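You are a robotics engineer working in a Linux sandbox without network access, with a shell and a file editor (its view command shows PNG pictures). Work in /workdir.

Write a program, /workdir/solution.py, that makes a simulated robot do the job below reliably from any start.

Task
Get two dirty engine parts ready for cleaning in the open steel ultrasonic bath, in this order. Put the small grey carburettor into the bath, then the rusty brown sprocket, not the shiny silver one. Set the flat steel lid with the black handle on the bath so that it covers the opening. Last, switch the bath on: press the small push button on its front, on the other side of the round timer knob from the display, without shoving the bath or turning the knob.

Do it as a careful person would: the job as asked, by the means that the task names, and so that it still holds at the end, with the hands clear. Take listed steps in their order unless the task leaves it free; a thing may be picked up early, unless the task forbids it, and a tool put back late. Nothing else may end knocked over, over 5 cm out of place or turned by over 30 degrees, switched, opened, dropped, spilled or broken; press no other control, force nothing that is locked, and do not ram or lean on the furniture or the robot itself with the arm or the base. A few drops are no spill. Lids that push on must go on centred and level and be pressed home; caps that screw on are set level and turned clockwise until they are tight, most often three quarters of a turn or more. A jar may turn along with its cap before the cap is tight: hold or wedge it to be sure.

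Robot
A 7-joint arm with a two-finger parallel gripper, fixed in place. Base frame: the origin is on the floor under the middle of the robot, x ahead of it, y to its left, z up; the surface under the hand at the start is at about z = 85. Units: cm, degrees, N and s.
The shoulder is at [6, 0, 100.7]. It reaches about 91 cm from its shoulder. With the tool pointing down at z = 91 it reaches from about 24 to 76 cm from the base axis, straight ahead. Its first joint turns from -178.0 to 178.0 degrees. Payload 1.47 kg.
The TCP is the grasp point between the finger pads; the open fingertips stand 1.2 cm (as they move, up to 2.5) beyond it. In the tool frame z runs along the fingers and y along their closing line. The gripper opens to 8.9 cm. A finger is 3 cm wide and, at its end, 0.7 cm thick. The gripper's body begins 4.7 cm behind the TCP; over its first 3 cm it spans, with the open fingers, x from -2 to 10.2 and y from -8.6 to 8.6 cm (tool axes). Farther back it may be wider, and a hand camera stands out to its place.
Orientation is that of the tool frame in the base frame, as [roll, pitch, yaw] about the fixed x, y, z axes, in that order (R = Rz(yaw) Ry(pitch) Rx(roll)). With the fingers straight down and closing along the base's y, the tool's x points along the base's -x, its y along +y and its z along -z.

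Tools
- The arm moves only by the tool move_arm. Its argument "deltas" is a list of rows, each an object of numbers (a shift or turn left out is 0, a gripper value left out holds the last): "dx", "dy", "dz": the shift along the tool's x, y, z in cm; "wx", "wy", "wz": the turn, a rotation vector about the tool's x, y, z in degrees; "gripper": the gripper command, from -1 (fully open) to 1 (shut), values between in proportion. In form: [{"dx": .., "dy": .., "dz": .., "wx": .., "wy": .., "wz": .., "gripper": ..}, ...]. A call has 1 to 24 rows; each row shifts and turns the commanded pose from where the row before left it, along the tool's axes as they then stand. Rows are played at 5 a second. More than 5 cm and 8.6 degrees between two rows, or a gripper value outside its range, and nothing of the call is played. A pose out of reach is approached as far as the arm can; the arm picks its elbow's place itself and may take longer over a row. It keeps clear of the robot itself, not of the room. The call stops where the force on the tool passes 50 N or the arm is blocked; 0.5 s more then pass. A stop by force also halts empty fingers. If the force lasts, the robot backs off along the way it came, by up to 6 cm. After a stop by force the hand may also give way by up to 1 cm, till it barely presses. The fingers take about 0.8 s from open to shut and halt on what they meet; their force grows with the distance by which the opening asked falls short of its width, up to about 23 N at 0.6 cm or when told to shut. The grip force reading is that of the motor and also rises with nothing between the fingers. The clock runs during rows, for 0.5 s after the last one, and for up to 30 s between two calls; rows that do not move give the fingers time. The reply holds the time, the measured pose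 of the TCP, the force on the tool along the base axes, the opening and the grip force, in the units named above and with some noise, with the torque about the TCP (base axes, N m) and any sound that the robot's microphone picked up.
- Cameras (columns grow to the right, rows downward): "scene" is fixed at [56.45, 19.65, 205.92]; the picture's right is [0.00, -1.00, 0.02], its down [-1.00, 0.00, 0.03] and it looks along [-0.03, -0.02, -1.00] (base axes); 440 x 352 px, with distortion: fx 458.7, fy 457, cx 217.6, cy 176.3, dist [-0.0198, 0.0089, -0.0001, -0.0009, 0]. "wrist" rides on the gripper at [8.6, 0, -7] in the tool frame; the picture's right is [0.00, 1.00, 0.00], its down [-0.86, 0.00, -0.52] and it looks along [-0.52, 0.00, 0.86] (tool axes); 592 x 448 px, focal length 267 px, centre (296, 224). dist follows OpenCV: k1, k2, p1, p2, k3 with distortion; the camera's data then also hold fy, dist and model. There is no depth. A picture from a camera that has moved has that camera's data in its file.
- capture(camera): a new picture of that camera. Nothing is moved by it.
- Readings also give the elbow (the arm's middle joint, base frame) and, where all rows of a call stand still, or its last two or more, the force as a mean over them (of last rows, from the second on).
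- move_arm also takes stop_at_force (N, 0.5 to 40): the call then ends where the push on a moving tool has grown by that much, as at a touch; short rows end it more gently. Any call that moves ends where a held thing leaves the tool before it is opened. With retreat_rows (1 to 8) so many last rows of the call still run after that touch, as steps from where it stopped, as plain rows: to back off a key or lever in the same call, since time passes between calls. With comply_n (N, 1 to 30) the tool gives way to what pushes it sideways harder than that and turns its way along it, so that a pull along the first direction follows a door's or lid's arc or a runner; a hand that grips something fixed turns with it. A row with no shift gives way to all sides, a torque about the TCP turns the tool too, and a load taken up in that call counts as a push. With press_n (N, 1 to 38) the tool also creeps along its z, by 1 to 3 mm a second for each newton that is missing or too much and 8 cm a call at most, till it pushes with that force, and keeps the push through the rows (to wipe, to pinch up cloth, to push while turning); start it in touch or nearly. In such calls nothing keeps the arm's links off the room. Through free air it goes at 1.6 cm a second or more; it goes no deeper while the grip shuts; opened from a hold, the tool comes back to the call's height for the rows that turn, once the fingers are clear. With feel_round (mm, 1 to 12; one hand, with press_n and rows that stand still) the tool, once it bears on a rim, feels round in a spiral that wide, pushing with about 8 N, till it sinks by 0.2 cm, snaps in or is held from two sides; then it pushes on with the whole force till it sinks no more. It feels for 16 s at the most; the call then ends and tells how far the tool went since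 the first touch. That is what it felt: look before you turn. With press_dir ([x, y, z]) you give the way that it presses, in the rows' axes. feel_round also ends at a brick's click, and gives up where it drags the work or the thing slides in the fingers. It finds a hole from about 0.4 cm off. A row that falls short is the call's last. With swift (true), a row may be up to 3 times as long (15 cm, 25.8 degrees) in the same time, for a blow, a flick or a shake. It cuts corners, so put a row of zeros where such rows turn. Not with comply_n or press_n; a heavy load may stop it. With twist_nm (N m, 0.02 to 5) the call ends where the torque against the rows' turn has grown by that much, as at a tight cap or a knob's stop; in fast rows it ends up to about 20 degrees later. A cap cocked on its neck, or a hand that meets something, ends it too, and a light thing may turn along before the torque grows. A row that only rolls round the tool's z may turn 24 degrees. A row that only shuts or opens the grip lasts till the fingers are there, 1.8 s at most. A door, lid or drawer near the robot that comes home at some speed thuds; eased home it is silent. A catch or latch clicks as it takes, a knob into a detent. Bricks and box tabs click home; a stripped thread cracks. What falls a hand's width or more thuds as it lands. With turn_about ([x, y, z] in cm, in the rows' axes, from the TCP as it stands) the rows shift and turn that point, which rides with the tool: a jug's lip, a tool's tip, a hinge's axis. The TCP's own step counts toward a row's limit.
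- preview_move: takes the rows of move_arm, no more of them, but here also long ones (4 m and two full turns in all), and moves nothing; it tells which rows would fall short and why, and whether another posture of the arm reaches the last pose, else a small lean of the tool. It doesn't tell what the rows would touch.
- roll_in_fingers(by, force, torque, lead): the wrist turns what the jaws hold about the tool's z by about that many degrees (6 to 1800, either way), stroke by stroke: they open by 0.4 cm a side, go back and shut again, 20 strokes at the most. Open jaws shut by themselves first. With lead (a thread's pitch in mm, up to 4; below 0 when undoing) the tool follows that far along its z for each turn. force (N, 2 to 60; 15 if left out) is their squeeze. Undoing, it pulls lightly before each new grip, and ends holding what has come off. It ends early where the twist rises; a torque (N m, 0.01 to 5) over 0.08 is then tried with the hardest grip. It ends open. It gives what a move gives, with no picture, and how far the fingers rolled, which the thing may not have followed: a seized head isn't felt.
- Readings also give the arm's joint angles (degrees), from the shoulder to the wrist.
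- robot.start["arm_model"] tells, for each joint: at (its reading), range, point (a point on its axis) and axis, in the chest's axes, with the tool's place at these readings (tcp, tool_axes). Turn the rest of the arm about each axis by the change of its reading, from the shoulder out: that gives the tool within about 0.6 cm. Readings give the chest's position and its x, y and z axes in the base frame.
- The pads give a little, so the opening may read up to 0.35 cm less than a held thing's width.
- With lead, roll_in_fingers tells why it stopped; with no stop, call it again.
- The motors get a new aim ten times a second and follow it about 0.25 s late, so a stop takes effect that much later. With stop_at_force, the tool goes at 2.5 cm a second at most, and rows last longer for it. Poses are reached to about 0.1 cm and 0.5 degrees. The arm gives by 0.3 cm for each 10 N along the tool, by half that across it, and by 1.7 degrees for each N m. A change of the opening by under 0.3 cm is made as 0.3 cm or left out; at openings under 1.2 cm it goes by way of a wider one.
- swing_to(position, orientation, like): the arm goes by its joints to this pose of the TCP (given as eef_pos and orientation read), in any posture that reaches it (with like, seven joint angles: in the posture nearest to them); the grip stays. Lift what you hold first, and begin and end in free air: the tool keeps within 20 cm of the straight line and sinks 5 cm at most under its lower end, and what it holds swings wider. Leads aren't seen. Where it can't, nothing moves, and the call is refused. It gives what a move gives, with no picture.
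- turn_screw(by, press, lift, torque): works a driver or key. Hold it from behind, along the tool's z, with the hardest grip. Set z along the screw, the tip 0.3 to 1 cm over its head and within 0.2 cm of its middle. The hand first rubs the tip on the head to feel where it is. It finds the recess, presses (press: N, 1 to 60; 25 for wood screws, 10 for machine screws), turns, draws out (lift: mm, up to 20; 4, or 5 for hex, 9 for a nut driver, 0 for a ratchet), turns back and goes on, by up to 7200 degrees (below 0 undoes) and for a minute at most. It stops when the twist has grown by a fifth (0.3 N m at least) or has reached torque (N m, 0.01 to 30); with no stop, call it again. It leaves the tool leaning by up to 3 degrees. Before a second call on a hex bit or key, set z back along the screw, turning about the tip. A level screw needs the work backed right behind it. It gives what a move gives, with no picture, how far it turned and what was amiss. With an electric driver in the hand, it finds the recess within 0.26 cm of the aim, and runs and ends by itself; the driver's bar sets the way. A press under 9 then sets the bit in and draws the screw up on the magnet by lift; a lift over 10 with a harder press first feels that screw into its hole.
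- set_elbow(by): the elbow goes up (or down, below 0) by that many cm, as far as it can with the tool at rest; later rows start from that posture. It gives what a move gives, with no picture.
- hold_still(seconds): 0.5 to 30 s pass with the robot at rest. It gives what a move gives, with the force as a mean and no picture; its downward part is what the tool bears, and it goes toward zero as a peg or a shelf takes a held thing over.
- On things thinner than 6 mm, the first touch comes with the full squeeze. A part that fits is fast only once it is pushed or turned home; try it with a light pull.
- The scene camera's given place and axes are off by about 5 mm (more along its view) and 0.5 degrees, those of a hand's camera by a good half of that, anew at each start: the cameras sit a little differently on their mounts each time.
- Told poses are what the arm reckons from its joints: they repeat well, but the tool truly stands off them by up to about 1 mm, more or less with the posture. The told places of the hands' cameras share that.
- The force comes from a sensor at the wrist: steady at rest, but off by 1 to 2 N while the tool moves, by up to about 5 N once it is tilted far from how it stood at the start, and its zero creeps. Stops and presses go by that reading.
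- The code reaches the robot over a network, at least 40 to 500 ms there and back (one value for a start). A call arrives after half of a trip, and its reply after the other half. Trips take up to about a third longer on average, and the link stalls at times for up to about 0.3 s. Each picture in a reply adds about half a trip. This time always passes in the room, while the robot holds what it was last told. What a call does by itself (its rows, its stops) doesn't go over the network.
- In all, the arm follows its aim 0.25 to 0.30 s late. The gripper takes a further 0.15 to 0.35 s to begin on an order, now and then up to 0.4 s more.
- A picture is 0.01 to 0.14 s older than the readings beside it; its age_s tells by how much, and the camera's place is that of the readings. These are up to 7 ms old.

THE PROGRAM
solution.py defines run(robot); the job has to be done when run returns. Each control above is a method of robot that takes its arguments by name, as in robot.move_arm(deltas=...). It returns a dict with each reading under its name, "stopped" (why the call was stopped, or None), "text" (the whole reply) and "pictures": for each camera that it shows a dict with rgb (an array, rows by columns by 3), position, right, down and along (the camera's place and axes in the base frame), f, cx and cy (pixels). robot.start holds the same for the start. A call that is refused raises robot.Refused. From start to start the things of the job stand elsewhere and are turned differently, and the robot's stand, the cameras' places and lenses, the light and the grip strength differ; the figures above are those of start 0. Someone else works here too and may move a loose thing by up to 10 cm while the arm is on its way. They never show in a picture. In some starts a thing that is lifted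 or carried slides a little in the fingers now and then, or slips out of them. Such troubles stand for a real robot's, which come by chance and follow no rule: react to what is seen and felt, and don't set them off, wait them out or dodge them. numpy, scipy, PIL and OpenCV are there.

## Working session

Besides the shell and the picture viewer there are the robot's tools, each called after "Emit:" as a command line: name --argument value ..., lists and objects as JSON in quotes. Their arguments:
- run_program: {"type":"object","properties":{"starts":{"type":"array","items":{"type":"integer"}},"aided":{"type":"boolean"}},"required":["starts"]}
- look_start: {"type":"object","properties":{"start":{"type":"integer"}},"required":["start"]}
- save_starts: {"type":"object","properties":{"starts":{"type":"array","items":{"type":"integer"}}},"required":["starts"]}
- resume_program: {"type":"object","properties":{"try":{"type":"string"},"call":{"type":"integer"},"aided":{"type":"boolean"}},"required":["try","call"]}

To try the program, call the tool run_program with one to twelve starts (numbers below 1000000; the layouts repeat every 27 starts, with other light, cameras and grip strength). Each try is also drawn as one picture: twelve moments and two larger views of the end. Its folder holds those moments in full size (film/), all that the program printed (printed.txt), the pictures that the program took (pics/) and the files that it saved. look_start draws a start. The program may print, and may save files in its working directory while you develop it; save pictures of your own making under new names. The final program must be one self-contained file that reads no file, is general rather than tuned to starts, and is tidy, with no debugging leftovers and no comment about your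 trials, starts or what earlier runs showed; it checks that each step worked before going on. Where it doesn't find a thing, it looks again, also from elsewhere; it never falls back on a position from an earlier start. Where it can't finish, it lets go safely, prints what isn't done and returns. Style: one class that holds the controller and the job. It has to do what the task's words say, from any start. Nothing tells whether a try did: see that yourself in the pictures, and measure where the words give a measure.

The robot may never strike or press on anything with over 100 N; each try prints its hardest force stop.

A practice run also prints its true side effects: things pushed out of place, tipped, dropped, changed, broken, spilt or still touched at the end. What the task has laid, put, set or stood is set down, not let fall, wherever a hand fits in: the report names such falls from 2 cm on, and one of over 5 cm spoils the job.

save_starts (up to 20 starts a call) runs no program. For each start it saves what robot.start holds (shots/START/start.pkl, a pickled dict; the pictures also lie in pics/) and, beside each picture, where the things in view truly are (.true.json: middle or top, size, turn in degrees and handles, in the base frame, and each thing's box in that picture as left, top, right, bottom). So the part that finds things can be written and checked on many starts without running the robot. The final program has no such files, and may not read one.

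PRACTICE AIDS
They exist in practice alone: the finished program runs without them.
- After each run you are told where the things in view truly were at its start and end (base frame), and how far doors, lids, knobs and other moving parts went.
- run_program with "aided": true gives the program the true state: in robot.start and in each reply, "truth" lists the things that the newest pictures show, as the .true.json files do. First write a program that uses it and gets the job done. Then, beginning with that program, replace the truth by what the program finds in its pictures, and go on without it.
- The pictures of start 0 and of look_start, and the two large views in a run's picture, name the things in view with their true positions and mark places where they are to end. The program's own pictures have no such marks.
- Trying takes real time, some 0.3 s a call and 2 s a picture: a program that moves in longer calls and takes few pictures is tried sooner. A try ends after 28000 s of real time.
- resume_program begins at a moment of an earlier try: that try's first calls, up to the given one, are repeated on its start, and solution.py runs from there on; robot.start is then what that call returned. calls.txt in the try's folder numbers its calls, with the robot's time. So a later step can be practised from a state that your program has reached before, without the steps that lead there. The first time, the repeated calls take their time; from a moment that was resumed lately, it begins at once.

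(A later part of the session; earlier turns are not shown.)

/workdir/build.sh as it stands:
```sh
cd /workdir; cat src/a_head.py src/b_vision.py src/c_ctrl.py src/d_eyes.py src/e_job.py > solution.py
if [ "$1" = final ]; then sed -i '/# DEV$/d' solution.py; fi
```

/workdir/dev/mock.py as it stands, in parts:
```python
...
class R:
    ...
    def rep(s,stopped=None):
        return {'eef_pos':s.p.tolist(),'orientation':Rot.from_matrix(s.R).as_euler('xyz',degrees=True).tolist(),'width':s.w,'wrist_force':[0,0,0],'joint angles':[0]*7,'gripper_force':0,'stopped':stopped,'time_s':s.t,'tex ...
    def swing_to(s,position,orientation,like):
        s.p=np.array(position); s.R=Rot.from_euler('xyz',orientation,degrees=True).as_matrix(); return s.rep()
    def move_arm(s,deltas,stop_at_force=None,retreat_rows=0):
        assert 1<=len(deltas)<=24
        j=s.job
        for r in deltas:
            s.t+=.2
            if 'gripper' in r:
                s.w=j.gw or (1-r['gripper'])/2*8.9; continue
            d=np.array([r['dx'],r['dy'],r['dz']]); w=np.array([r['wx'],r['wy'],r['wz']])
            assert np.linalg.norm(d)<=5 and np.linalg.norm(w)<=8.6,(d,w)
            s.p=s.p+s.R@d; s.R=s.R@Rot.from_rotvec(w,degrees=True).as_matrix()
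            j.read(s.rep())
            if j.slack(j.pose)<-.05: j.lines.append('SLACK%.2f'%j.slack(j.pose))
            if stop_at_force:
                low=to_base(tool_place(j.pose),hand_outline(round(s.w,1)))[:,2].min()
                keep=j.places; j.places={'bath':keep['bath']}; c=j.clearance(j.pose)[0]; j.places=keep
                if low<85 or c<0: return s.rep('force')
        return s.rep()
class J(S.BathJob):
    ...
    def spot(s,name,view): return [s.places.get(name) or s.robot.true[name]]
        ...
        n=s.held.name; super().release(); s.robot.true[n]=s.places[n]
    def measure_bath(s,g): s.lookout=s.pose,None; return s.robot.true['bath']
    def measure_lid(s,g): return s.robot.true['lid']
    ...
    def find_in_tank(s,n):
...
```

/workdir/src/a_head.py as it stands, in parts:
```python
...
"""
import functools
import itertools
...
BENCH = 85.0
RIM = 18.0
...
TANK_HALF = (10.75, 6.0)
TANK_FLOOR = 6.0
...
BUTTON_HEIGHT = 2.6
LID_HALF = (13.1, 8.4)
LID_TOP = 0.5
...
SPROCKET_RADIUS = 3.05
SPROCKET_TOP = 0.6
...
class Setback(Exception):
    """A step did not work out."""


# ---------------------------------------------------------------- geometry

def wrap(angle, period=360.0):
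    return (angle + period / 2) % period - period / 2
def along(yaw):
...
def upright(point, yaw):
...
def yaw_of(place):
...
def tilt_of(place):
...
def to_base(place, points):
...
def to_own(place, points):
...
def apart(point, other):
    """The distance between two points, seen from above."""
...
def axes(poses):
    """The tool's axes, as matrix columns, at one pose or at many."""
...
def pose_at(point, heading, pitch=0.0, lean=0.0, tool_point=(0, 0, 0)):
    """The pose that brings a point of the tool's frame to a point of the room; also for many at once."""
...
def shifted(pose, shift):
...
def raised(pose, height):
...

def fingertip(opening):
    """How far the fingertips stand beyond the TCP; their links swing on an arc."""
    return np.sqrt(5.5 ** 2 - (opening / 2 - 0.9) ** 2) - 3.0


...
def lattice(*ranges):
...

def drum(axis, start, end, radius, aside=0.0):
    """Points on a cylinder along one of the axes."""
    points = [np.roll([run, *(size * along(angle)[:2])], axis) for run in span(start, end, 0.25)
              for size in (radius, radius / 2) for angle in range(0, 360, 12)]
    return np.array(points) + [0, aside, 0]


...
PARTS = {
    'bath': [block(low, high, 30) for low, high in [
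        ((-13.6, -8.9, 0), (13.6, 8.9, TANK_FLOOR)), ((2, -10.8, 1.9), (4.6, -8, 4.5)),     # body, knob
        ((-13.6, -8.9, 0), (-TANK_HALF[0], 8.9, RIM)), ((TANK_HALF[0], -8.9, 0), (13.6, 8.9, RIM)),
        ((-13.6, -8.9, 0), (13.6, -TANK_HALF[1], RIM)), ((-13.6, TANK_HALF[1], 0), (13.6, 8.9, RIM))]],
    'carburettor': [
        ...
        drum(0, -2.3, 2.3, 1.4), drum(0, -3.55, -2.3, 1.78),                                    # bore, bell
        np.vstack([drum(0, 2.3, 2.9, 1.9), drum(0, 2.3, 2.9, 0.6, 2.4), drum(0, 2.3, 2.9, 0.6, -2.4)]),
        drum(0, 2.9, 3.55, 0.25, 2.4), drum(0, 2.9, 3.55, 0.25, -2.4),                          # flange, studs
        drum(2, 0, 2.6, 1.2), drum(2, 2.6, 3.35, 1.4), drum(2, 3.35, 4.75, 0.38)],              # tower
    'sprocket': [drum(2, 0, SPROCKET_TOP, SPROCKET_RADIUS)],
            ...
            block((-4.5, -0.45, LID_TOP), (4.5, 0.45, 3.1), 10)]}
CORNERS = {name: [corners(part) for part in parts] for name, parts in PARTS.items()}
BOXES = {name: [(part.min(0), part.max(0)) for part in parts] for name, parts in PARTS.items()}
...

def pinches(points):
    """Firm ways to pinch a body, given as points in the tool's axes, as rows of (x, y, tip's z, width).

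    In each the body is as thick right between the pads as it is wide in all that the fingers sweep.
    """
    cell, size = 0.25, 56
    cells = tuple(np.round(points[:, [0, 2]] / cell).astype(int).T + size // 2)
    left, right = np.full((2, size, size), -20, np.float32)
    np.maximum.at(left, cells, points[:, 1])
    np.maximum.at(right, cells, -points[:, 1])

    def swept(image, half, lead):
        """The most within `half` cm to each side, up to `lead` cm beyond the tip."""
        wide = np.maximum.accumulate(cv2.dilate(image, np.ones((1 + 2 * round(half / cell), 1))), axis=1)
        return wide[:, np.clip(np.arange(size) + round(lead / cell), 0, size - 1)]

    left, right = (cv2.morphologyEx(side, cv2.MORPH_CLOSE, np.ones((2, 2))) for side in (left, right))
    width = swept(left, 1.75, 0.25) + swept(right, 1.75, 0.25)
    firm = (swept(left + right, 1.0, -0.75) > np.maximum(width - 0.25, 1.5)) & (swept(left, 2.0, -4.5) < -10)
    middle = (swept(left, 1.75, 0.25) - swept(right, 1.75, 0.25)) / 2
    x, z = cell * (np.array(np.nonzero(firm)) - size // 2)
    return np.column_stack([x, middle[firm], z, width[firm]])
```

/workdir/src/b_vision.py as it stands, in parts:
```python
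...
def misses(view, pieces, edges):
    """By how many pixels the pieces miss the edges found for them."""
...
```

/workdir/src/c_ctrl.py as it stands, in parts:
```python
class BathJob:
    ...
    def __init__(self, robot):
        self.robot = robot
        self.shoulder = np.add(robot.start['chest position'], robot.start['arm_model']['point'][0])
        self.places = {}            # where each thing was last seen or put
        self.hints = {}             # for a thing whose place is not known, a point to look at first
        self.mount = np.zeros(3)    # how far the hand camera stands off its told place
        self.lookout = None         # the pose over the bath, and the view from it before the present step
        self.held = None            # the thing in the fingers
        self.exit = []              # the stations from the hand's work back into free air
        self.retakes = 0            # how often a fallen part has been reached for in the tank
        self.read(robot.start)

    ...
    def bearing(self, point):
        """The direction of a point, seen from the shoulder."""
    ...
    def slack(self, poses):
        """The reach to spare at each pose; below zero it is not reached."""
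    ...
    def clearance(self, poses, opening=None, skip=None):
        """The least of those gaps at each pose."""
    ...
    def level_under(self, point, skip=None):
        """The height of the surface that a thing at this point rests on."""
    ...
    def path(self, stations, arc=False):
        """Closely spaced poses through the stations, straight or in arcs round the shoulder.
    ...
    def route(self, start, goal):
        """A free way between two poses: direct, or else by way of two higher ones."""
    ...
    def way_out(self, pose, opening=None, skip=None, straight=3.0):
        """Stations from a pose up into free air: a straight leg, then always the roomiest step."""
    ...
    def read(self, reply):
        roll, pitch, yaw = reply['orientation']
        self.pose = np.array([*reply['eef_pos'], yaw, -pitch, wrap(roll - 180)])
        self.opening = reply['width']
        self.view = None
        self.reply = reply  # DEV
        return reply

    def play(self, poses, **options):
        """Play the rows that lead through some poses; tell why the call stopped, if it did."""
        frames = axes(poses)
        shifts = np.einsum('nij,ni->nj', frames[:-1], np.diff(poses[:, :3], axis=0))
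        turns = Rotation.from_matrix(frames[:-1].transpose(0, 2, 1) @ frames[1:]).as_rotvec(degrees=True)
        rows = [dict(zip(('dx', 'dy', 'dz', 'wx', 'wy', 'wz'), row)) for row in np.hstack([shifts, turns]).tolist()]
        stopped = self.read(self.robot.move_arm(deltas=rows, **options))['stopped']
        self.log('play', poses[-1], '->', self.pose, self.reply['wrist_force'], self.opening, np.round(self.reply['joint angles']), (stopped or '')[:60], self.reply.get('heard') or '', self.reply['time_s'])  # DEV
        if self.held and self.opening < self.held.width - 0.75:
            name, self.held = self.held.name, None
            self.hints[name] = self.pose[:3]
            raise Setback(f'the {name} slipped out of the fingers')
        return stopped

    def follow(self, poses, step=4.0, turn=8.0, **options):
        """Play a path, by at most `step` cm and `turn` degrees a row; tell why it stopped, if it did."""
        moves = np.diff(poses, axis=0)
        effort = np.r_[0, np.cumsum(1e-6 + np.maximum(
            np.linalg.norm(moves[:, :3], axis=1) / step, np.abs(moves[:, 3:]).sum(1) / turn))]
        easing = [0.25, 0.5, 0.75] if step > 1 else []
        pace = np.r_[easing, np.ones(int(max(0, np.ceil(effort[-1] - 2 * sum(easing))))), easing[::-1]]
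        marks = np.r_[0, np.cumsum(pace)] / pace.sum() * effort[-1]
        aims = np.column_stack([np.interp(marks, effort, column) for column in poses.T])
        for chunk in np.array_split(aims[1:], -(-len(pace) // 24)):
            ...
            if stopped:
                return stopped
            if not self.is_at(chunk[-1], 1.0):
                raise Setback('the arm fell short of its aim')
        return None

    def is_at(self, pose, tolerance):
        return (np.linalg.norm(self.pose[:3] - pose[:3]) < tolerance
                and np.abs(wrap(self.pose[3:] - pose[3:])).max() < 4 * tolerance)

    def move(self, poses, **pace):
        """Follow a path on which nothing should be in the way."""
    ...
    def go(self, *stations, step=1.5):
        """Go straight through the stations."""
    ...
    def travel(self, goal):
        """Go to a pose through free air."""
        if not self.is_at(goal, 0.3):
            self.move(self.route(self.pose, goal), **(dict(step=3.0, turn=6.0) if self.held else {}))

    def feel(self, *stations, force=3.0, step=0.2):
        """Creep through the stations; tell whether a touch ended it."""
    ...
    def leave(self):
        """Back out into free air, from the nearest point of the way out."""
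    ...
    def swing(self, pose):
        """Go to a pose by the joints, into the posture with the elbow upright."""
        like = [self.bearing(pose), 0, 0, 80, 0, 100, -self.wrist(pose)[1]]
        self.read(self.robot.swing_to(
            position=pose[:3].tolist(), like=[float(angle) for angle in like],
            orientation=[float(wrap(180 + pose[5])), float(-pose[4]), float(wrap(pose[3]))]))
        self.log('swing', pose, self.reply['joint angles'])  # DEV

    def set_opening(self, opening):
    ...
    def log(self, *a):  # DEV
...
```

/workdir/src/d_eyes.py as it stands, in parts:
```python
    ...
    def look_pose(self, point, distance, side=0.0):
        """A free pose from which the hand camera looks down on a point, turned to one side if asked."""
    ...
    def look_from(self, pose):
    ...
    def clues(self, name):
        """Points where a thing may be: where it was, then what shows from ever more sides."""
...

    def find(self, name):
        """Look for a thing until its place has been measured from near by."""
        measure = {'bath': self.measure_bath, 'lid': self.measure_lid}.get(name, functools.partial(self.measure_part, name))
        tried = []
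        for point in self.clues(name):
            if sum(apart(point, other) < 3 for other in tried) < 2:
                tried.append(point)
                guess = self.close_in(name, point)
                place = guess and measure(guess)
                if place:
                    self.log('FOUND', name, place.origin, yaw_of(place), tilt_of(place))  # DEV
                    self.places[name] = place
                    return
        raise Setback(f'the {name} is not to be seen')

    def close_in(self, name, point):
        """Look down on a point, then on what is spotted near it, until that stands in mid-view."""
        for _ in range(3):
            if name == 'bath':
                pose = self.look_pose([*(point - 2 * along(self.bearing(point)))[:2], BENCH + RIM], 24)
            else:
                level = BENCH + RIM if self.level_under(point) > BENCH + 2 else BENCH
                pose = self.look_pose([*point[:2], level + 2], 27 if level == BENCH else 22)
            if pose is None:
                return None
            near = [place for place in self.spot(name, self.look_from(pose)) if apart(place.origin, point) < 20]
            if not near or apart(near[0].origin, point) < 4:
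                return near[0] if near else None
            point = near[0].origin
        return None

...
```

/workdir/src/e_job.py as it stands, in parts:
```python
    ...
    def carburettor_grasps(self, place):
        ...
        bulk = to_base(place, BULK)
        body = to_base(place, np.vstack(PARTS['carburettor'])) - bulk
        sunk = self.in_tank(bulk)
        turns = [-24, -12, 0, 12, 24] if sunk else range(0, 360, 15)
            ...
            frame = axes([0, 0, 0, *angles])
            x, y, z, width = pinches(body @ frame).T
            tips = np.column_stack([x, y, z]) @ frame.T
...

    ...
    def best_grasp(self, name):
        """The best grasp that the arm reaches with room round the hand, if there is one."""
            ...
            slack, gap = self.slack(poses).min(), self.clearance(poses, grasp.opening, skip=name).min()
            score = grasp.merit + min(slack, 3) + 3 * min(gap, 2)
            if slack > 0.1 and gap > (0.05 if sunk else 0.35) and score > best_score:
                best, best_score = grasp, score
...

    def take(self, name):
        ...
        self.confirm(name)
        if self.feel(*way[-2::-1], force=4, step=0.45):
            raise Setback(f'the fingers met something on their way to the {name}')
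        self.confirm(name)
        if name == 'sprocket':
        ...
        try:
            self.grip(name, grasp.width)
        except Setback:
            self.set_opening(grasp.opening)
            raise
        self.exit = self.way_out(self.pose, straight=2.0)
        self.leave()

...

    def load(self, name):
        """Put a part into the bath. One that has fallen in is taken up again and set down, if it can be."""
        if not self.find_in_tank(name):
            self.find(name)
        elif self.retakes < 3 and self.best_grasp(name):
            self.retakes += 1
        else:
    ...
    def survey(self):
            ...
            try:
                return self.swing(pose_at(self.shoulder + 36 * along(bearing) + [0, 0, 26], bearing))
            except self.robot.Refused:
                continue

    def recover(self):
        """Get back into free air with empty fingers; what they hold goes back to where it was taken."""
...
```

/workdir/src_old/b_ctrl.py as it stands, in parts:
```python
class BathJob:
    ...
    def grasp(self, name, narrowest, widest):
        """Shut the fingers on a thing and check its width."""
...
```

```bash
cd /workdir && grep -v "^opening" runs/024_start10/log.txt | sed -n '/slipped/,$p' | sed -E 's/^play \[[^]]*\] -> //; s/\[[-0-9., ]*,[-0-9. ]*\] [0-9.]+ \[/[/' | cut -c1-170 | head -60; python - <<'E'
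import pickle
s=pickle.load(open('/workdir/shots/0/start.pkl','rb'))
print(s['arm_model'])
E
```

```text
SETBACK the carburettor slipped out of the fingers
[ 69.43  10.56 117.6    9.7   20.1   -0.1 ] [ 39.  28. -48.  60.  25.  81. -11.]   120.4
pic 21 look_from_check_bath
tank carburettor []
[ 54.1   18.67 104.63  21.2   20.     0.  ] [ 71. -11. -46. 119. -12.  50.   9.]   125.3
pic 22 look_from_close_in
spot carburettor [(0.56, [64.5, 4.0, 88.8]), (0.53, [59.5, 20.5, 88.8]), (0.35, [43.0, 15.5, 88.8])]
[ 60.44   3.67 104.45   3.6   19.7    0.5 ] [ 61.  -3. -56. 113.  -3.  49.   2.]   127.9
pic 23 look_from_close_in
spot carburettor [(0.79, [51.5, 2.5, 88.8]), (0.5, [65.5, 2.0, 88.8]), (0.42, [57.5, 19.0, 88.8]), (0.33, [43.5, 14.0, 88.8])]
[ 47.54   2.31 104.45   3.5   20.3   -0.3 ] [ 49. -36. -37. 136. -30.  56.  23.]   130.4
pic 24 look_from_close_in
spot carburettor [(0.51, [58.5, 19.0, 88.8]), (0.38, [64.0, 2.0, 88.8]), (0.3, [49.5, 2.0, 88.8]), (0.19, [38.0, 30.5, 88.8])]
[ 49.25  -7.9  120.72 -10.4   31.9    0.2 ] [ 42. -38. -34. 115. -33.  68.  24.]   133.0
pic 25 look_from_clues
spot carburettor [(0.45, [58.0, 19.0, 88.8]), (0.38, [49.5, 1.5, 88.8]), (0.37, [64.5, 1.5, 88.8]), (0.36, [70.5, -58.5, 88.8])]
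[ 54.3   17.56 104.37  19.8   19.7   -0.3 ] [ 66. -11. -43. 119. -11.  50.   8.]   136.2
pic 26 look_from_close_in
spot carburettor [(0.56, [64.5, 4.0, 88.8]), (0.52, [59.0, 20.5, 88.8]), (0.36, [43.5, 16.0, 88.8]), (0.25, [50.5, 6.5, 88.8])]
[ 60.5    3.71 104.48   4.1   20.     0.3 ] [ 57.  -3. -52. 113.  -3.  49.   2.]   138.7
pic 27 look_from_close_in
spot carburettor [(0.83, [51.5, 2.5, 88.8]), (0.48, [65.5, 2.0, 88.8]), (0.42, [57.5, 19.0, 88.8]), (0.36, [43.5, 14.0, 88.8])]
[ 47.53   2.27 104.5    3.2   20.2   -0.2 ] [ 48. -36. -37. 136. -29.  57.  23.]   141.1
pic 28 look_from_close_in
spot carburettor [(0.49, [58.5, 19.0, 88.8]), (0.37, [64.0, 2.5, 88.8]), (0.31, [49.5, 2.0, 88.8]), (0.16, [38.0, 30.5, 88.8])]
[ 45.46   1.44 104.51   2.1   20.1   -0.1 ] [ 46. -40. -34. 139. -30.  58.  24.]   143.3
pic 29 look_from_close_in
spot carburettor [(0.5, [58.5, 19.0, 88.8]), (0.37, [63.5, 3.5, 88.8]), (0.32, [49.5, 2.0, 88.8]), (0.19, [42.0, 12.0, 88.8])]
[ 54.74  17.63 104.52  19.6   19.9    0.  ] [ 67. -10. -44. 118. -10.  49.   8.]   146.0
pic 30 look_from_close_in
spot carburettor [(0.55, [65.0, 3.5, 88.8]), (0.53, [59.0, 20.5, 88.8]), (0.35, [43.5, 16.0, 88.8]), (0.25, [50.5, 6.5, 88.8])]
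[ 61.     3.2  104.53   3.3   19.9    0.3 ] [ 57.  -2. -53. 112.  -1.  49.   1.]   148.4
pic 31 look_from_close_in
spot carburettor [(0.81, [51.5, 2.5, 88.8]), (0.49, [65.0, 2.0, 88.8]), (0.45, [59.5, 19.0, 88.8]), (0.3, [44.5, 13.5, 88.8])]
[ 49.32  -7.84 120.61 -10.1    8.3    0.  ] [ 52. -16. -50.  89. -14.  93.  11.]   151.2
pic 32 look_from_clues
spot carburettor [(0.45, [59.0, 18.5, 88.8]), (0.44, [50.0, 1.0, 88.8]), (0.37, [64.5, 1.5, 88.8]), (0.32, [-2.5, 14.5, 88.8])]
[ 45.88   0.99 104.59   1.1   19.7   -0.2 ] [ 48. -40. -36. 137. -32.  60.  26.]   153.8
pic 33 look_from_close_in
spot carburettor [(0.49, [58.5, 19.0, 88.8]), (0.35, [63.5, 3.0, 88.8]), (0.31, [49.5, 2.0, 88.8]), (0.18, [37.5, 30.0, 88.8])]
[ 54.73  17.56 104.55  20.1   20.    -0.1 ] [ 70. -11. -47. 118. -11.  49.   8.]   156.4
pic 34 look_from_close_in
spot carburettor [(0.57, [65.0, 3.5, 88.8]), (0.52, [59.0, 20.5, 88.8]), (0.35, [43.5, 16.0, 88.8]), (0.26, [50.5, 6.5, 88.8])]
[ 60.98   3.2  104.39   3.    19.9    0.4 ] [ 60.  -2. -57. 112.  -2.  49.   1.]   158.8
pic 35 look_from_close_in
spot carburettor [(0.77, [51.5, 2.5, 88.8]), (0.51, [65.0, 2.0, 88.8]), (0.44, [60.0, 18.5, 88.8]), (0.28, [43.5, 14.0, 88.8])]
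[ 44.06  21.79 120.72  29.9   32.    -0.2 ] [ 68. -34. -25. 116. -23.  64.  17.]   162.0
pic 36 look_from_clues
spot carburettor [(0.54, [64.0, 3.0, 88.8]), (0.43, [20.0, 10.5, 88.8]), (0.41, [58.0, 21.0, 88.8]), (0.38, [61.5, 70.0, 88.8])]
[ 60.03   2.8  104.51   2.8   20.     0.2 ] [ 65.  -6. -60. 114.  -7.  49.   5.]   165.4
pic 37 look_from_close_in
spot carburettor [(0.75, [51.5, 2.5, 88.8]), (0.49, [65.0, 2.5, 88.8]), (0.43, [57.5, 18.5, 88.8]), (0.26, [44.5, 13.0, 88.8])]
[ 47.47   2.27 104.49   3.3   20.2   -0.2 ] [ 50. -37. -38. 136. -31.  57.  24.]   168.0
pic 38 look_from_close_in
spot carburettor [(0.52, [58.5, 19.0, 88.8]), (0.37, [64.0, 2.0, 88.8]), (0.28, [49.5, 2.0, 88.8]), (0.16, [38.0, 30.5, 88.8])]
[ 54.69  17.72 104.51  19.7   19.8    0.2 ] [ 70. -11. -47. 118. -11.  50.   8.]   170.6
pic 39 look_from_close_in
spot carburettor [(0.56, [65.0, 3.5, 88.8]), (0.52, [59.0, 20.5, 88.8]), (0.36, [43.5, 16.0, 88.8]), (0.17, [49.5, 6.5, 88.8])]
[ 44.11  21.72 120.67  30.     8.1   -0.2 ] [ 75. -12. -37.  89.  -8.  93.   6.]   173.2
pic 40 look_from_clues
{'at': [-92.97, -37.33, 39.14, 88.45, 26.12, 119.55, 133.37], 'range': [[-175.0, 175.0], [-116.0, 118.0], [-175.0, 175.0], [-3.0, 181.0], [-175.0, 175.0], [-95.0, 178.0], [-175.0, 175.0]], 'point': [[6.0, 0.0, 0.0], [6.0, 0.0, 0.0], [6.92, 17.74, 23.3], [10.06, 14.34, 25.77], [30.7, -2.48, 48.67], [30.7, -2.48, 48.67], [35.92, -7.97, 38.96]], 'axis': [[0.0, 0.0, 1.0], [0.9987, -0.0518, 0.0], [0.0314, 0.6056, 0.7952], [0.8006, 0.4611, -0.3827], [0.599, -0.6319, 0.4918], [0.7255, 0.6883, 0.0007], [-0.0006, 0.0017, -1.0]], 'slides': [False, False, False, False, False, False, False], 'tcp': [35.91, -7.95, 23.98], 'tool_axes': [[-1.0, -0.0022, 0.0006], [-0.0022, 1.0, 0.0017], [-0.0006, 0.0017, -1.0]]}
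```

```bash
cd /workdir && tail -12 runs/023_start0/calls.txt | cut -c1-400; for r in 023_start0 023_start2 024_start{3,4,5,6,7,8,11}; do echo $r $(grep "^button" runs/$r/log.txt | head -1); grep -B1 click runs/$r/log.txt | cut -c1-175; done
```

```text
80 212.8 s move_arm
81 216.6 s move_arm
82 216.7 s capture
83 218.5 s move_arm
84 218.6 s capture
85 220.6 s move_arm
86 224.4 s move_arm
87 230.4 s move_arm
88 232.8 s move_arm
89 232.9 s capture
90 238.6 s move_arm
91 240.4 s move_arm
023_start0 button [ 9.66 -9.2 2.6 ]
play [ 60.24   8.65  88.7  -93.17   0.    48.  ] -> [ 60.16   8.68  88.75 -93.5   -0.3   47.8 ] [0.2, 0.1, -0.4] 0.0 [-104.  -29.  106.  142.  -34.  -24.  148.]   224.4
play [ 60.86   8.64  88.75 -93.5   -0.3   47.8 ] -> [ 61.18   8.55  88.86 -93.5   -0.3   47.8 ] [0.4, -0.6, -0.5] 0.0 [-107.  -29.  109.  140.  -35.  -23.  148.]  click 230.4
023_start2 button [ 9.28 -9.2 2.6 ]
play [  46.88  -44.63   88.7  -135.32    0.     48.  ] -> [  46.93  -44.64   88.75 -135.4    -0.     48.  ] [-0.3, 1.5, -0.4] 0.0 [-30.  22. -27. 130. -37. -24. 125.]   223.3
play [  47.42  -45.14   88.75 -135.4     0.     48.  ] -> [  47.05  -44.7    88.83 -135.4    -0.     47.8 ] [-0.4, 1.5, -0.4] 0.0 [-31.  22. -26. 130. -37. -23. 125.]  click 2
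024_start3 button [ 9.46 -9.2 2.6 ]
play [  46.9   -44.65   88.7  -134.96    0.     48.  ] -> [  46.9   -44.71   88.75 -135.     -0.     47.8 ] [0.2, -0.1, 0.2] 0.0 [-22.  25. -39. 128. -50. -26. 140.]   198.8
play [  47.4   -45.2    88.75 -135.      0.     47.8 ] -> [  47.06  -44.88   88.83 -135.     -0.     47.8 ] [0.4, 0.2, 0.0] 0.0 [-22.  25. -38. 127. -50. -26. 140.]  click 204
024_start4 button [ 9.32 -9.2 2.6 ]
play [ 64.83  -6.57  88.7  -85.17   0.    48.  ] -> [ 64.87  -6.56  88.67 -85.    -0.4   48.1 ] [-0.4, 0.7, -2.0] 0.0 [ 133.  -22. -143.  136.  -11.  -20.   79.]   647.2
play [ 65.57  -6.5   88.67 -85.    -0.4   48.1 ] -> [ 65.02  -6.57  88.85 -85.1   -0.3   48.1 ] [-0.3, 0.8, -1.8] 0.0 [ 133.  -22. -142.  135.  -10.  -19.   78.]  click 653.0
024_start5 button [ 9.59 -9.2 2.6 ]
play [  53.57  -40.3    88.7  -135.88    0.     48.  ] -> [  53.49  -40.39   88.79 -135.9    -0.     48.  ] [1.3, 0.2, -0.2] 0.0 [-38.  23.   6. 127.  35. -20.  64.]   186.9
play [  53.98  -40.89   88.79 -135.9     0.     48.  ] -> [  53.66  -40.57   88.95 -135.9    -0.     48.1 ] [1.3, -0.1, 0.0] 0.0 [-38.  23.   6. 126.  35. -20.  64.]  click 19
024_start6 button [ 9.52 -9.2 2.6 ]
play [ 41.11  50.43  88.7  -45.16   0.    48.  ] -> [ 41.07  50.46  88.7  -45.1   -0.    47.9 ] [0.1, 0.3, -0.3] 0.0 [ 96.  27. -45. 130. -18. -18. 127.]   217.2
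play [ 41.57  50.95  88.7  -45.1    0.    47.9 ] -> [ 41.31  50.58  88.8  -45.1   -0.1   48.  ] [0.1, 0.2, -0.4] 0.0 [ 95.  27. -44. 130. -18. -18. 126.]  click 223.0
024_start7 button [ 9.61 -9.2 2.6 ]
play [ 64.61  -3.56  88.7  -89.96   0.    48.  ] -> [ 64.63  -3.53  88.74 -90.    -0.    47.9 ] [-0.2, -0.1, -0.4] 0.0 [ 142.  -21. -139.  136.   26.  -23.   56.]   173.2
play [ 65.33  -3.53  88.74 -90.     0.    47.9 ] -> [ 64.97  -3.52  88.91 -90.    -0.    47.9 ] [0.2, 0.1, -0.2] 0.0 [ 142.  -22. -139.  135.   28.  -23.   55.]  click 179.3
024_start8 button [ 9.45 -9.2 2.6 ]
play [ 63.75  -1.05  88.7  -84.33   0.    48.  ] -> [ 63.7   -1.02  88.67 -84.3   -0.1   48.  ] [-1.3, -0.2, 0.0] 0.0 [ 37.  29. -56. 130. -58. -37. 148.]   331.7
play [ 64.4   -0.95  88.67 -84.3   -0.1   48.  ] -> [ 63.9   -0.97  88.79 -84.2    0.3   47.9 ] [-1.1, 0.0, -0.1] 0.0 [ 36.  28. -55. 130. -59. -36. 147.]  click 337.4
--
play [ 63.76  -1.07  88.7  -84.33   0.    48.  ] -> [ 63.72  -1.    88.69 -84.2    0.1   47.8 ] [-1.1, 0.0, -0.3] 0.0 [ 36.  28. -55. 130. -58. -36. 147.]   351.5
play [ 64.42  -0.93  88.69 -84.2    0.1   47.8 ] -> [ 63.89  -1.06  88.83 -84.2    0.1   47.9 ] [-1.0, -0.3, -0.1] 0.0 [ 35.  28. -54. 130. -58. -36. 146.]  click 357.0
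024_start11 button [ 9.63 -9.2 2.6 ]
play [ 69.67   1.4   88.7  -90.36   0.    48.  ] -> [ 69.69   1.28  88.71 -90.6   -0.2   48.2 ] [2.9, 0.1, -1.8] 0.0 [-21.  29.  35. 120.  54. -24.  34.]   209.9
play [ 70.39   1.28  88.71 -90.6   -0.2   48.2 ] -> [ 69.96   1.35  88.83 -90.7   -0.1   48.3 ] [2.3, -0.1, -1.8] 0.0 [-20.  29.  34. 119.  54. -24.  34.]  click 215.6
```

```bash
cd /workdir && grep -B8 -A8 "slipped" runs/024_start7/log.txt | cut -c1-200; python dev/show.py 3 runs/024_start10/p22*.pkl runs/024_start10/p23*.pkl runs/024_start10/p24*.pkl runs/024_start10/p25*.pkl runs/024_start8/p47*.pkl runs/024_start8/p50*.pkl
```

```text
pic 10 confirm_take
confirm sprocket 0.89
play [47.75  9.69 85.51 13.05  0.    0.  ] -> [47.74  9.63 86.57 12.8  -0.    0.1 ] [-0.2, -0.1, 0.2] 7.8 [  1.   1.  12. 134.  -0.  45.   0.] stopped in row 12: the force on the tool changed by as mu
play [47.74  9.63 87.02 12.8   0.    0.1 ] -> [47.72  9.61 87.   12.8  -0.    0.  ] [0.0, -0.1, -0.3] 7.75 [  1.   0.  12. 134.   0.  46.   0.]   87.2
opening 4.7 5.92 20.0 [-0.2, 1.2, 1.9] [47.72  9.65 87.07 12.8  -0.    0.1 ]
play [47.72  9.65 93.57 12.8   0.    0.1 ] -> [47.77  9.61 93.58 12.8   0.1   0.  ] [0.0, 0.0, -1.5] 5.88 [  1.  -6.  12. 129.   2.  57.  -1.]   91.1
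berth [78.88  4.52 94.53  0.05 12.    0.  ] [1.54 1.8  9.53] (array([-1.52, -1.55,  6.7 ]), array([4.55, 4.42, 7.97])) [0.4  0.66 1.18 1.66 2.01 2.01 2.51 2.45 3.   4.12 4.78] [2.07 1.8  1.37 2.7  2.2
play [ 77.88   4.52 109.03   0.05  21.     0.  ] -> [ 77.9    4.56 108.95   0.3   20.8   -0.2 ] [0.0, 0.0, -0.7] 4.68 [ 1. 38.  7. 50. -6. 71.  6.] stopped in row 16: the held thing left the tool; the
SETBACK the sprocket slipped out of the fingers
play [ 70.97   5.53 117.49   4.6   19.7    0.3 ] -> [ 70.91   5.57 117.53   4.4   19.6    0.2 ] [0.0, -0.1, -0.3] 4.68 [-0. 25.  8. 56. -4. 80.  2.]   98.9
opening 8.9 8.88 0.0 [0.1, 0.0, -0.4] [ 70.93   5.56 117.48   4.8   19.6    0.2 ]
pic 11 look_from_check_bath
tank sprocket [(0.49, [78.0, 6.5, 91.0])]
IN TANK sprocket 0.84 [77.85  6.35 91.  ] [-0.27  0.75  6.  ] 0.0
grasp sprocket None -inf
spot bath [(0.8, [77.5, 6.0, 85.0]), (0.42, [77.5, 13.5, 85.0]), (0.4, [72.5, 10.5, 85.0]), (0.37, [72.5, 1.0, 85.0])]
bath 0.99 [0.02 0.02 0.01]
```

View /workdir/dev/m.png

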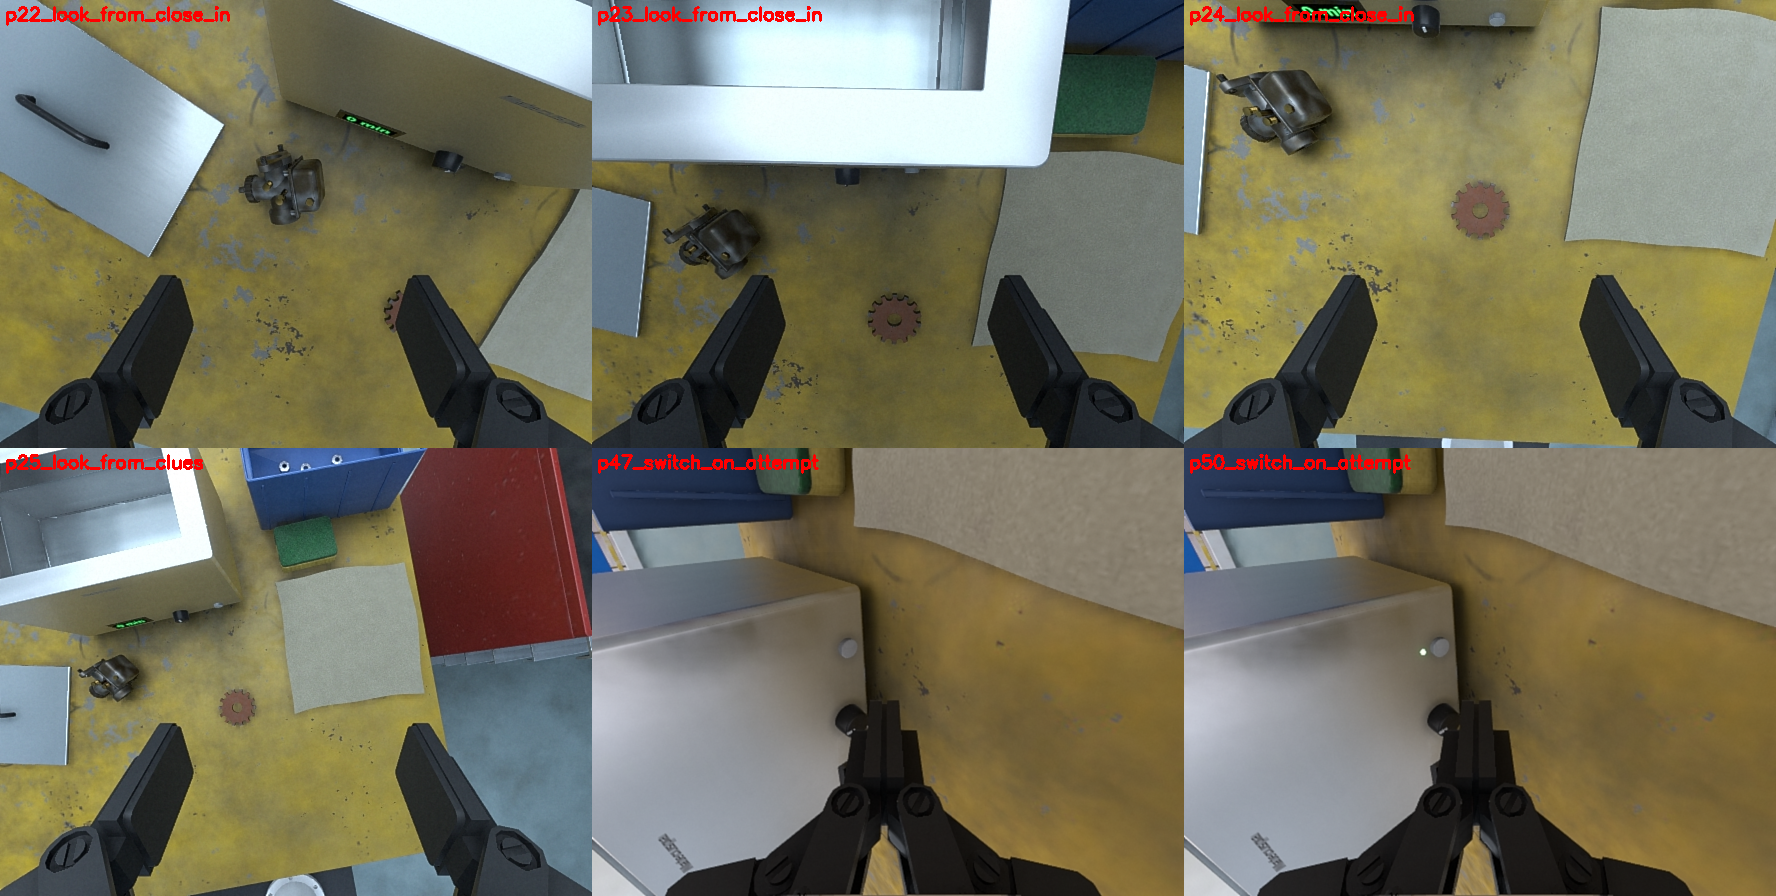

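```bash
cd /workdir
python - <<'E'
def sub(p,a,b):
    s=open(p).read(); assert s.count(a)==1,(p,a,s.count(a)); open(p,'w').write(s.replace(a,b))
H,V,C,D,J=['src/'+n for n in ('a_head.py','b_vision.py','c_ctrl.py','d_eyes.py','e_job.py')]
sub(H,'''def drum(axis, start, end, radius, aside=0.0):''','''def drum(axis, start, end, radius, shift=(0, 0, 0)):''')
sub(H,'''    return np.array(points) + [0, aside, 0]''','''    return np.array(points) + shift''')
sub(H,'''        np.vstack([drum(0, 2.3, 2.9, 1.9), drum(0, 2.3, 2.9, 0.6, 2.4), drum(0, 2.3, 2.9, 0.6, -2.4)]),
        drum(0, 2.9, 3.55, 0.25, 2.4), drum(0, 2.9, 3.55, 0.25, -2.4),                          # flange, studs
''','''        np.vstack([drum(0, 2.3, 2.9, size, (0, y, 0)) for y, size in [(0, 1.9), (2.4, 0.6), (-2.4, 0.6)]]),
        *(drum(0, 2.9, 3.55, 0.25, (0, y, 0)) for y in (2.4, -2.4)),                            # flange, studs
''')
sub(H,'''CORNERS = {name''','''# The carburettor's two adjusting screws and its fuel pipe, which the fingers must keep off.
FITTINGS = np.vstack([drum(1, -2.4, -1.2, 0.45, (0.7, 0, 0.55)), drum(1, -2.35, -1.2, 0.4, (-0.8, 0, -0.3)),
                      drum(1, -2.9, -1.2, 0.25, (-0.15, 0, -0.8))])
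CORNERS = {name''')
sub(H,'''def pinches(points):
    """Firm ways to pinch a body, given as points in the tool's axes, as rows of (x, y, tip's z, width).

    In each the body is as thick right between the pads as it is wide in all that the fingers sweep.
    """
    cell, size = 0.25, 56
    cells = tuple(np.round(points[:, [0, 2]] / cell).astype(int).T + size // 2)
    left, right = np.full((2, size, size), -20, np.float32)
    np.maximum.at(left, cells, points[:, 1])
    np.maximum.at(right, cells, -points[:, 1])
''','''def pinches(body, fittings):
    """Firm ways to pinch a body, given as points in the tool's axes, as rows of (x, y, tip's z, width).

    In each the body is as thick right between the pads as it is wide, with its fittings, in all that they sweep.
    """
    cell, size = 0.25, 56

    def flanks(points):
        cells = tuple(np.round(points[:, [0, 2]] / cell).astype(int).T + size // 2)
        sides = np.full((2, size, size), -20, np.float32)
        for side, sign in zip(sides, (1, -1)):
            np.maximum.at(side, cells, sign * points[:, 1])
        return np.array([cv2.morphologyEx(side, cv2.MORPH_CLOSE, np.ones((2, 2))) for side in sides])
''')
sub(H,'''    left, right = (cv2.morphologyEx(side, cv2.MORPH_CLOSE, np.ones((2, 2))) for side in (left, right))
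    width = swept(left, 1.75, 0.25) + swept(right, 1.75, 0.25)
    firm = (swept(left + right, 1.0, -0.75) >''','''    bare = flanks(body)
    left, right = np.maximum(bare, flanks(fittings))
    width = swept(left, 1.75, 0.25) + swept(right, 1.75, 0.25)
    firm = (swept(bare.sum(0), 1.0, -0.75) >''')
sub(J,'''        body = to_base(place, np.vstack(PARTS['carburettor'])) - bulk
''','''        body, fittings = (to_base(place, points) - bulk for points in (np.vstack(PARTS['carburettor']), FITTINGS))
''')
sub(J,"pinches(body @ frame).T","pinches(body @ frame, fittings @ frame).T")
# failed grasps
sub(C,'''        self.retakes = 0 ''','''        self.misses = []            # the poses at which a grasp has failed
        self.retakes = 0 ''') if False else None
sub(H,'''        self.retakes = 0 ''','''        self.misses = []            # the poses of grasps that have failed
        self.retakes = 0 ''') if 'self.retakes = 0 ' in open(H).read() else sub(C,'''        self.retakes = 0 ''','''        self.misses = []            # the poses of grasps that have failed
        self.retakes = 0 ''')
sub(J,'''            score = grasp.merit + min(slack, 3) + 3 * min(gap, 2)
''','''            score = (grasp.merit + min(slack, 3) + 3 * min(gap, 2)
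                     - 6 * sum(alike(grasp.pose, miss, 2.0) for miss in self.misses))
''')
sub(J,'''        if self.feel(*way[-2::-1], force=4, step=0.45):
            raise''','''        if self.feel(*way[-2::-1], force=4, step=0.45):
            self.misses.append(grasp.pose)
            raise''')
sub(J,'''        except Setback:
            self.set_opening(grasp.opening)
''','''        except Setback:
            self.misses.append(grasp.pose)
            self.set_opening(grasp.opening)
''')
sub(C,'''    def is_at(self, pose, tolerance):
        return (np.linalg.norm(self.pose[:3] - pose[:3]) < tolerance
                and np.abs(wrap(self.pose[3:] - pose[3:])).max() < 4 * tolerance)

''','')
sub(C,'''            if not self.is_at(chunk[-1], 1.0):
                raise Setback('the arm fell short of its aim')''','''            if not alike(self.pose, chunk[-1], 1.0):
                raise Shortfall('the arm fell short of its aim')''')
sub(H,'''def fingertip(opening):''','''def alike(pose, other, tolerance):
    """Whether two poses lie within so many cm of each other, and four times as many degrees."""
    return (np.linalg.norm(pose[:3] - other[:3]) < tolerance
            and np.abs(wrap(pose[3:] - other[3:])).max() < 4 * tolerance)


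def fingertip(opening):''')
sub(H,'''    """A step did not work out."""
''','''    """A step did not work out."""


class Shortfall(Setback):
    """The arm did not get to a pose, as with a joint at its limit."""
''')
sub(H,'''LID_HALF = ''','''ALOFT = BENCH + RIM + 10               # from this height on the hand is free to swing
LID_HALF = ''')
sub(C,'''        """Go to a pose through free air."""
        if not self.is_at(goal, 0.3):
            self.move(self.route(self.pose, goal), **(dict(step=3.0, turn=6.0) if self.held else {}))
''','''        """Go to a pose through free air. The empty arm untwists itself where it is aloft or gets stuck."""
        if alike(self.pose, goal, 0.3):
            return
        try:
            self.move(self.route(self.pose, goal), **(dict(step=3.0, turn=6.0) if self.held else {}))
        except Shortfall:
            if self.held:
                raise
            aloft = shifted(self.pose, -3 * along(self.bearing(self.pose)) + [0, 0, max(0, ALOFT + 2 - self.pose[2])])
            self.travel_by_swing(aloft, goal)
        if not self.held and self.pose[2] > ALOFT and abs(self.joints[2]) > 20:
            self.swing(goal)

    def travel_by_swing(self, aloft, goal):
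        with contextlib.suppress(Shortfall):
            self.move(self.route(self.pose, aloft))
        if self.pose[2] > ALOFT - 4:
            self.swing(aloft)
        self.move(self.route(self.pose, goal))
''')
sub(C,'''        self.opening = reply['width']
''','''        self.opening, self.joints = reply['width'], reply['joint angles']
''')
sub(C,'''        """Go to a pose by the joints, into the posture with the elbow upright."""
        like = [self.bearing(pose), 0, 0, 80, 0, 100, -self.wrist(pose)[1]]
        self.read(self.robot.swing_to(
            position=pose[:3].tolist(), like=[float(angle) for angle in like],
            orientation=[float(wrap(180 + pose[5])), float(-pose[4]), float(wrap(pose[3]))]))
        self.log('swing', pose, self.reply['joint angles'])  # DEV
''','''        """Go to a pose by the joints, into the posture with the elbow upright; tell whether the arm could."""
        wrist, roll = self.wrist(pose)
        like = [float(self.bearing(wrist)), 0, 0, 80, 0, 80, float(-roll)]
        orientation = [float(wrap(180 + pose[5])), float(-pose[4]), float(wrap(pose[3]))]
        try:
            self.read(self.robot.swing_to(position=pose[:3].tolist(), orientation=orientation, like=like))
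        except self.robot.Refused:
            self.log('swing refused', pose)  # DEV
            return False
        self.log('swing', pose, self.pose, self.reply['joint angles'], self.reply['stopped'])  # DEV
        return True
''')
sub(J,'''            try:
                return self.swing(pose_at(self.shoulder + 36 * along(bearing) + [0, 0, 26], bearing))
            except self.robot.Refused:
                continue
''','''            if self.swing(pose_at(self.shoulder + 36 * along(bearing) + [0, 0, 26], bearing)):
                break
''')
sub(H,'import functools','import contextlib\nimport functools')
# search
s=open(D).read()
a=s.index('    def find(self, name):'); b=s.index('    def measure_bath')
s=s[:a]+'''    def find(self, name):
        """Look down on each clue, and on what shows near it, until a thing's place has been measured."""
        measure = {'bath': self.measure_bath, 'lid': self.measure_lid}.get(name, functools.partial(self.measure_part, name))
        visited = []
        for clue in self.clues(name):
            points = [clue]
            for point in points:
                pose = self.pose_over(name, point)
                if pose is None or any(apart(point, other) < 3.5 for other in visited):
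                    continue
                visited.append(point)
                seen = self.spot(name, self.look_from(pose))[:3]
                here = [guess for guess in seen if apart(guess.origin, point) < 4]
                place = measure(here[0]) if here else None
                if place:
                    self.log('FOUND', name, place.origin, yaw_of(place), tilt_of(place))  # DEV
                    self.places[name] = place
                    return
                points += [guess.origin for guess in seen if apart(guess.origin, clue) < 22 and len(points) < 5]
        raise Setback(f'the {name} is not to be seen')

    def pose_over(self, name, point):
        """A pose for a close look at a thing that may be at a point."""
        if name == 'bath':
            return self.look_pose([*(point - 2 * along(self.bearing(point)))[:2], BENCH + RIM], 24)
        if self.level_under(point) > BENCH + 2:
            return self.look_pose([*point[:2], BENCH + RIM + 2], 22)
        return self.look_pose([*point[:2], BENCH + 2], 27)

'''+s[b:]
open(D,'w').write(s)
sub(C,'''    def play(self, poses, **options):''','''    def play(self, poses, **options):''')
# rake
sub(J,'''    def load(self, name):
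        """Put a part into the bath. One that has fallen in is taken up again and set down, if it can be."""
        if not self.find_in_tank(name):
            self.find(name)
        elif self.retakes < 3 and self.best_grasp(name):
''','''    def rake(self):
        """Draw the sprocket toward the tank's back wall under the shut fingertips; tell whether they reach it."""
        bath = self.places['bath']
        x, y, _ = to_own(bath, self.places['sprocket'].origin)
        last = TANK_HALF[1] - 3.3
        first, turn, pitch, lean = lattice(np.arange(0, min(y + 2.7, last - 0.3), 0.15), [0, -8, 8],
                                           np.arange(12, 24), [0, -4, 4, -8, 8]).reshape(-1, 4).T
        starts, ends = (pose_at(to_base(bath, lattice([x], [0], [TANK_FLOOR + SPROCKET_TOP]) + np.outer(run, [0, 1, 0])),
                                yaw_of(bath) + 90 + turn, pitch, lean, (-1.55, 0, fingertip(0)))
                        for run in (first, np.full_like(first, last)))
        room = np.min([self.clearance(poses, 0, skip='sprocket') for poses in (starts, ends)], axis=0)
        merit = np.where((room > 0.1) & (self.slack(ends) > 0.1), np.minimum(room, 0.3) - first - 0.01 * abs(lean), -np.inf)
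        if np.isinf(merit.max()):
            return False
        start, end = starts[merit.argmax()], ends[merit.argmax()]
        self.log('rake', y, first[merit.argmax()], start, room[merit.argmax()])  # DEV
        way = self.way_out(start, 0, skip='sprocket', straight=1.5)
        self.set_opening(0)
        self.travel(way[-1])
        self.exit = way
        if self.feel(*way[-2:0:-1], force=4, step=0.45):
            raise Setback('the fingers met something on their way to the sprocket')
        for _ in range(int(np.ceil((TANK_HALF[1] - SPROCKET_RADIUS - y) / apart(start, end)))):
            self.feel(raised(start, 0.6), raised(start, -0.6), force=3, step=0.12)
            self.follow(self.path([self.pose, self.pose + end - start]), step=0.2, press_n=6,
                        press_dir=(-axes(start)[2]).tolist())
            self.go(raised(end, 0.8), raised(start, 0.8), step=0.5)
        self.leave()
        return True

    def fetch_from_tank(self, name):
        """Tell whether a part that has fallen into the tank can be grasped there, if need be after raking it."""
        for _ in range(2 if name == 'sprocket' else 0):
            if to_own(self.places['bath'], self.places[name].origin)[1] < 2.2 and self.rake():
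                self.find_in_tank(name)
        return self.best_grasp(name) is not None

    def load(self, name):
        """Put a part into the bath. One that has fallen in is taken up again and set down, if it can be."""
        if not self.find_in_tank(name):
            self.find(name)
        elif self.retakes < 3 and self.fetch_from_tank(name):
''')
E
grep -n "is_at\|close_in" src/*.py; sh build.sh; export OPENBLAS_NUM_THREADS=1; sed -i "s/'joint angles':\[0\]\*7/'joint angles':[0]*7/; s/def move_arm(s,deltas,stop_at_force=None,retreat_rows=0)/def move_arm(s,deltas,stop_at_force=None,retreat_rows=0,**kw)/" dev/mock.py; python dev/mock.py 0 | cut -c1-100
```

```text
0 5s 114 gc w2.8 p12 h5.1|x-6.1 y-1.1 p14 l8 c0.50/1.24 n8|fall-0.1|gs w6.1 p0 h0.4|x2.3 y1.4 p12 l0
1 6s 107 gc w2.8 p12 h5.1|x-5.9 y-0.9 p12 l8 c0.50/1.09 n10|fall-0.1|gs w6.1 p0 h0.4|x2.3 y1.4 p12 l
2 5s 108 gc w2.8 p12 h4.9|x-6.8 y-0.9 p12 l8 c0.50/0.90 n8|fall-0.1|gs w6.1 p0 h0.4|x2.3 y1.4 p12 l0
3 6s 114 gc w2.9 p12 h4.9|x-6.5 y-0.9 p12 l8 c0.50/0.87 n8|fall-0.1|gs w6.1 p0 h0.4|x2.3 y1.4 p12 l0
4 5s 105 gc w2.8 p12 h5.1|x6.7 y-0.9 p12 l-8 c0.50/0.89 n8|fall-0.1|gs w6.1 p0 h0.4|x-2.3 y1.4 p12 l
5 7s 121 gc w2.8 p16 h4.9|x-6.5 y-0.9 p18 l8 c0.50/0.88 n8|fall-0.1|gs w6.1 p0 h0.4|x0.8 y3.0 p21 l8
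6 5s 113 gc w2.8 p16 h4.9|x-6.1 y-1.1 p16 l8 c0.50/1.21 n8|fall-0.1|gs w6.1 p0 h0.4|x2.3 y3.0 p21 l0
7 5s 105 gc w2.8 p12 h4.9|x-6.8 y-1.0 p12 l8 c0.50/0.91 n8|fall-0.1|gs w6.1 p0 h0.4|x2.3 y1.4 p12 l0
8 5s 115 gc w2.8 p12 h4.9|x-6.7 y-0.9 p12 l8 c0.50/0.90 n8|fall-0.1|gs w6.1 p0 h0.4|x2.3 y1.4 p12 l0
9 4s 105 gc w2.8 p12 h5.1|x-6.0 y-1.0 p15 l8 c0.47/1.15 n8|fall-0.1|gs w6.1 p0 h0.4|x2.3 y1.4 p12 l0
10 5s 103 gc w2.8 p12 h4.9|x-6.8 y-1.0 p12 l8 c0.50/0.91 n8|fall-0.1|gs w6.1 p0 h0.4|x2.3 y1.4 p12 l
11 8s 108 gc w2.8 p18 h4.9|x-6.1 y-1.0 p20 l8 c0.50/0.91 n8|fall-0.1|gs w6.1 p0 h0.4|x2.3 y3.1 p24 l
12 4s 107 gc w2.8 p12 h5.1|x-6.0 y-1.0 p15 l8 c0.47/1.15 n8|fall-0.1|gs w6.1 p0 h0.4|x2.3 y1.4 p12 l
13 4s 107 gc w2.8 p12 h5.1|x-5.9 y-0.9 p14 l8 c0.50/1.10 n10|fall-0.1|gs w6.1 p0 h0.4|x2.3 y1.4 p12 
14 6s 106 gc w2.8 p18 h6.2|x5.6 y-0.8 p18 l0 c0.50/0.99 n8|fall-0.1|gs w6.1 p0 h0.4|x-1.5 y2.9 p15 l
15 8s 108 gc w2.8 p18 h4.9|x-6.9 y-1.0 p20 l8 c0.47/0.91 n8|fall-0.1|gs w6.1 p0 h0.4|x2.3 y3.1 p24 l
16 6s 107 gc w2.9 p22 h4.9|x-6.8 y-1.0 p21 l8 c0.45/0.91 n8|fall-0.1|gs w6.1 p0 h0.4|x2.3 y3.0 p22 l
17 4s 121 gc w2.8 p12 h5.1|x-6.0 y-1.0 p15 l8 c0.48/1.14 n9|fall-0.1|gs w6.1 p0 h0.4|x2.3 y1.4 p12 l
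18 5s 107 gc w2.8 p12 h5.1|x6.5 y-0.9 p14 l-8 c0.50/0.87 n8|fall-0.1|gs w6.1 p0 h0.4|x-2.3 y1.4 p14 
19 4s 106 gc w2.9 p12 h4.9|x-6.5 y-0.9 p12 l8 c0.50/0.87 n8|fall-0.1|gs w6.1 p0 h0.4|x2.3 y1.4 p12 l
20 5s 111 gc w2.8 p12 h5.1|x-5.9 y-0.9 p12 l8 c0.50/1.09 n9|fall-0.1|gs w6.1 p0 h0.4|x2.3 y1.4 p12 l
21 5s 112 gc w2.9 p12 h4.9|x-6.5 y-0.9 p12 l8 c0.50/0.87 n8|fall-0.1|gs w6.1 p0 h0.4|x2.3 y1.4 p12 l
22 4s 115 gc w2.8 p12 h5.1|x-6.0 y-1.0 p15 l8 c0.47/1.15 n8|fall-0.1|gs w6.1 p0 h0.4|x2.3 y1.4 p14 l
23 5s 119 gc w2.8 p12 h5.1|x6.5 y-0.9 p14 l-8 c0.50/0.87 n8|fall-0.1|gs w6.1 p0 h0.4|x-2.3 y1.4 p12 
24 4s 112 gc w2.8 p14 h4.9|x-6.8 y-0.9 p15 l8 c0.50/0.90 n8|fall-0.1|gs w6.1 p0 h0.4|x2.3 y3.0 p20 l
25 4s 115 gc w2.8 p12 h4.9|x-6.6 y-0.9 p12 l8 c0.50/0.89 n8|fall-0.1|gs w6.1 p0 h0.4|x2.3 y1.4 p12 l
26 3s 111 gc w2.8 p15 h4.9|x-6.7 y-0.9 p16 l8 c0.50/0.90 n8|fall-0.1|gs w6.1 p0 h0.4|x0.8 y1.4 p14 l
```

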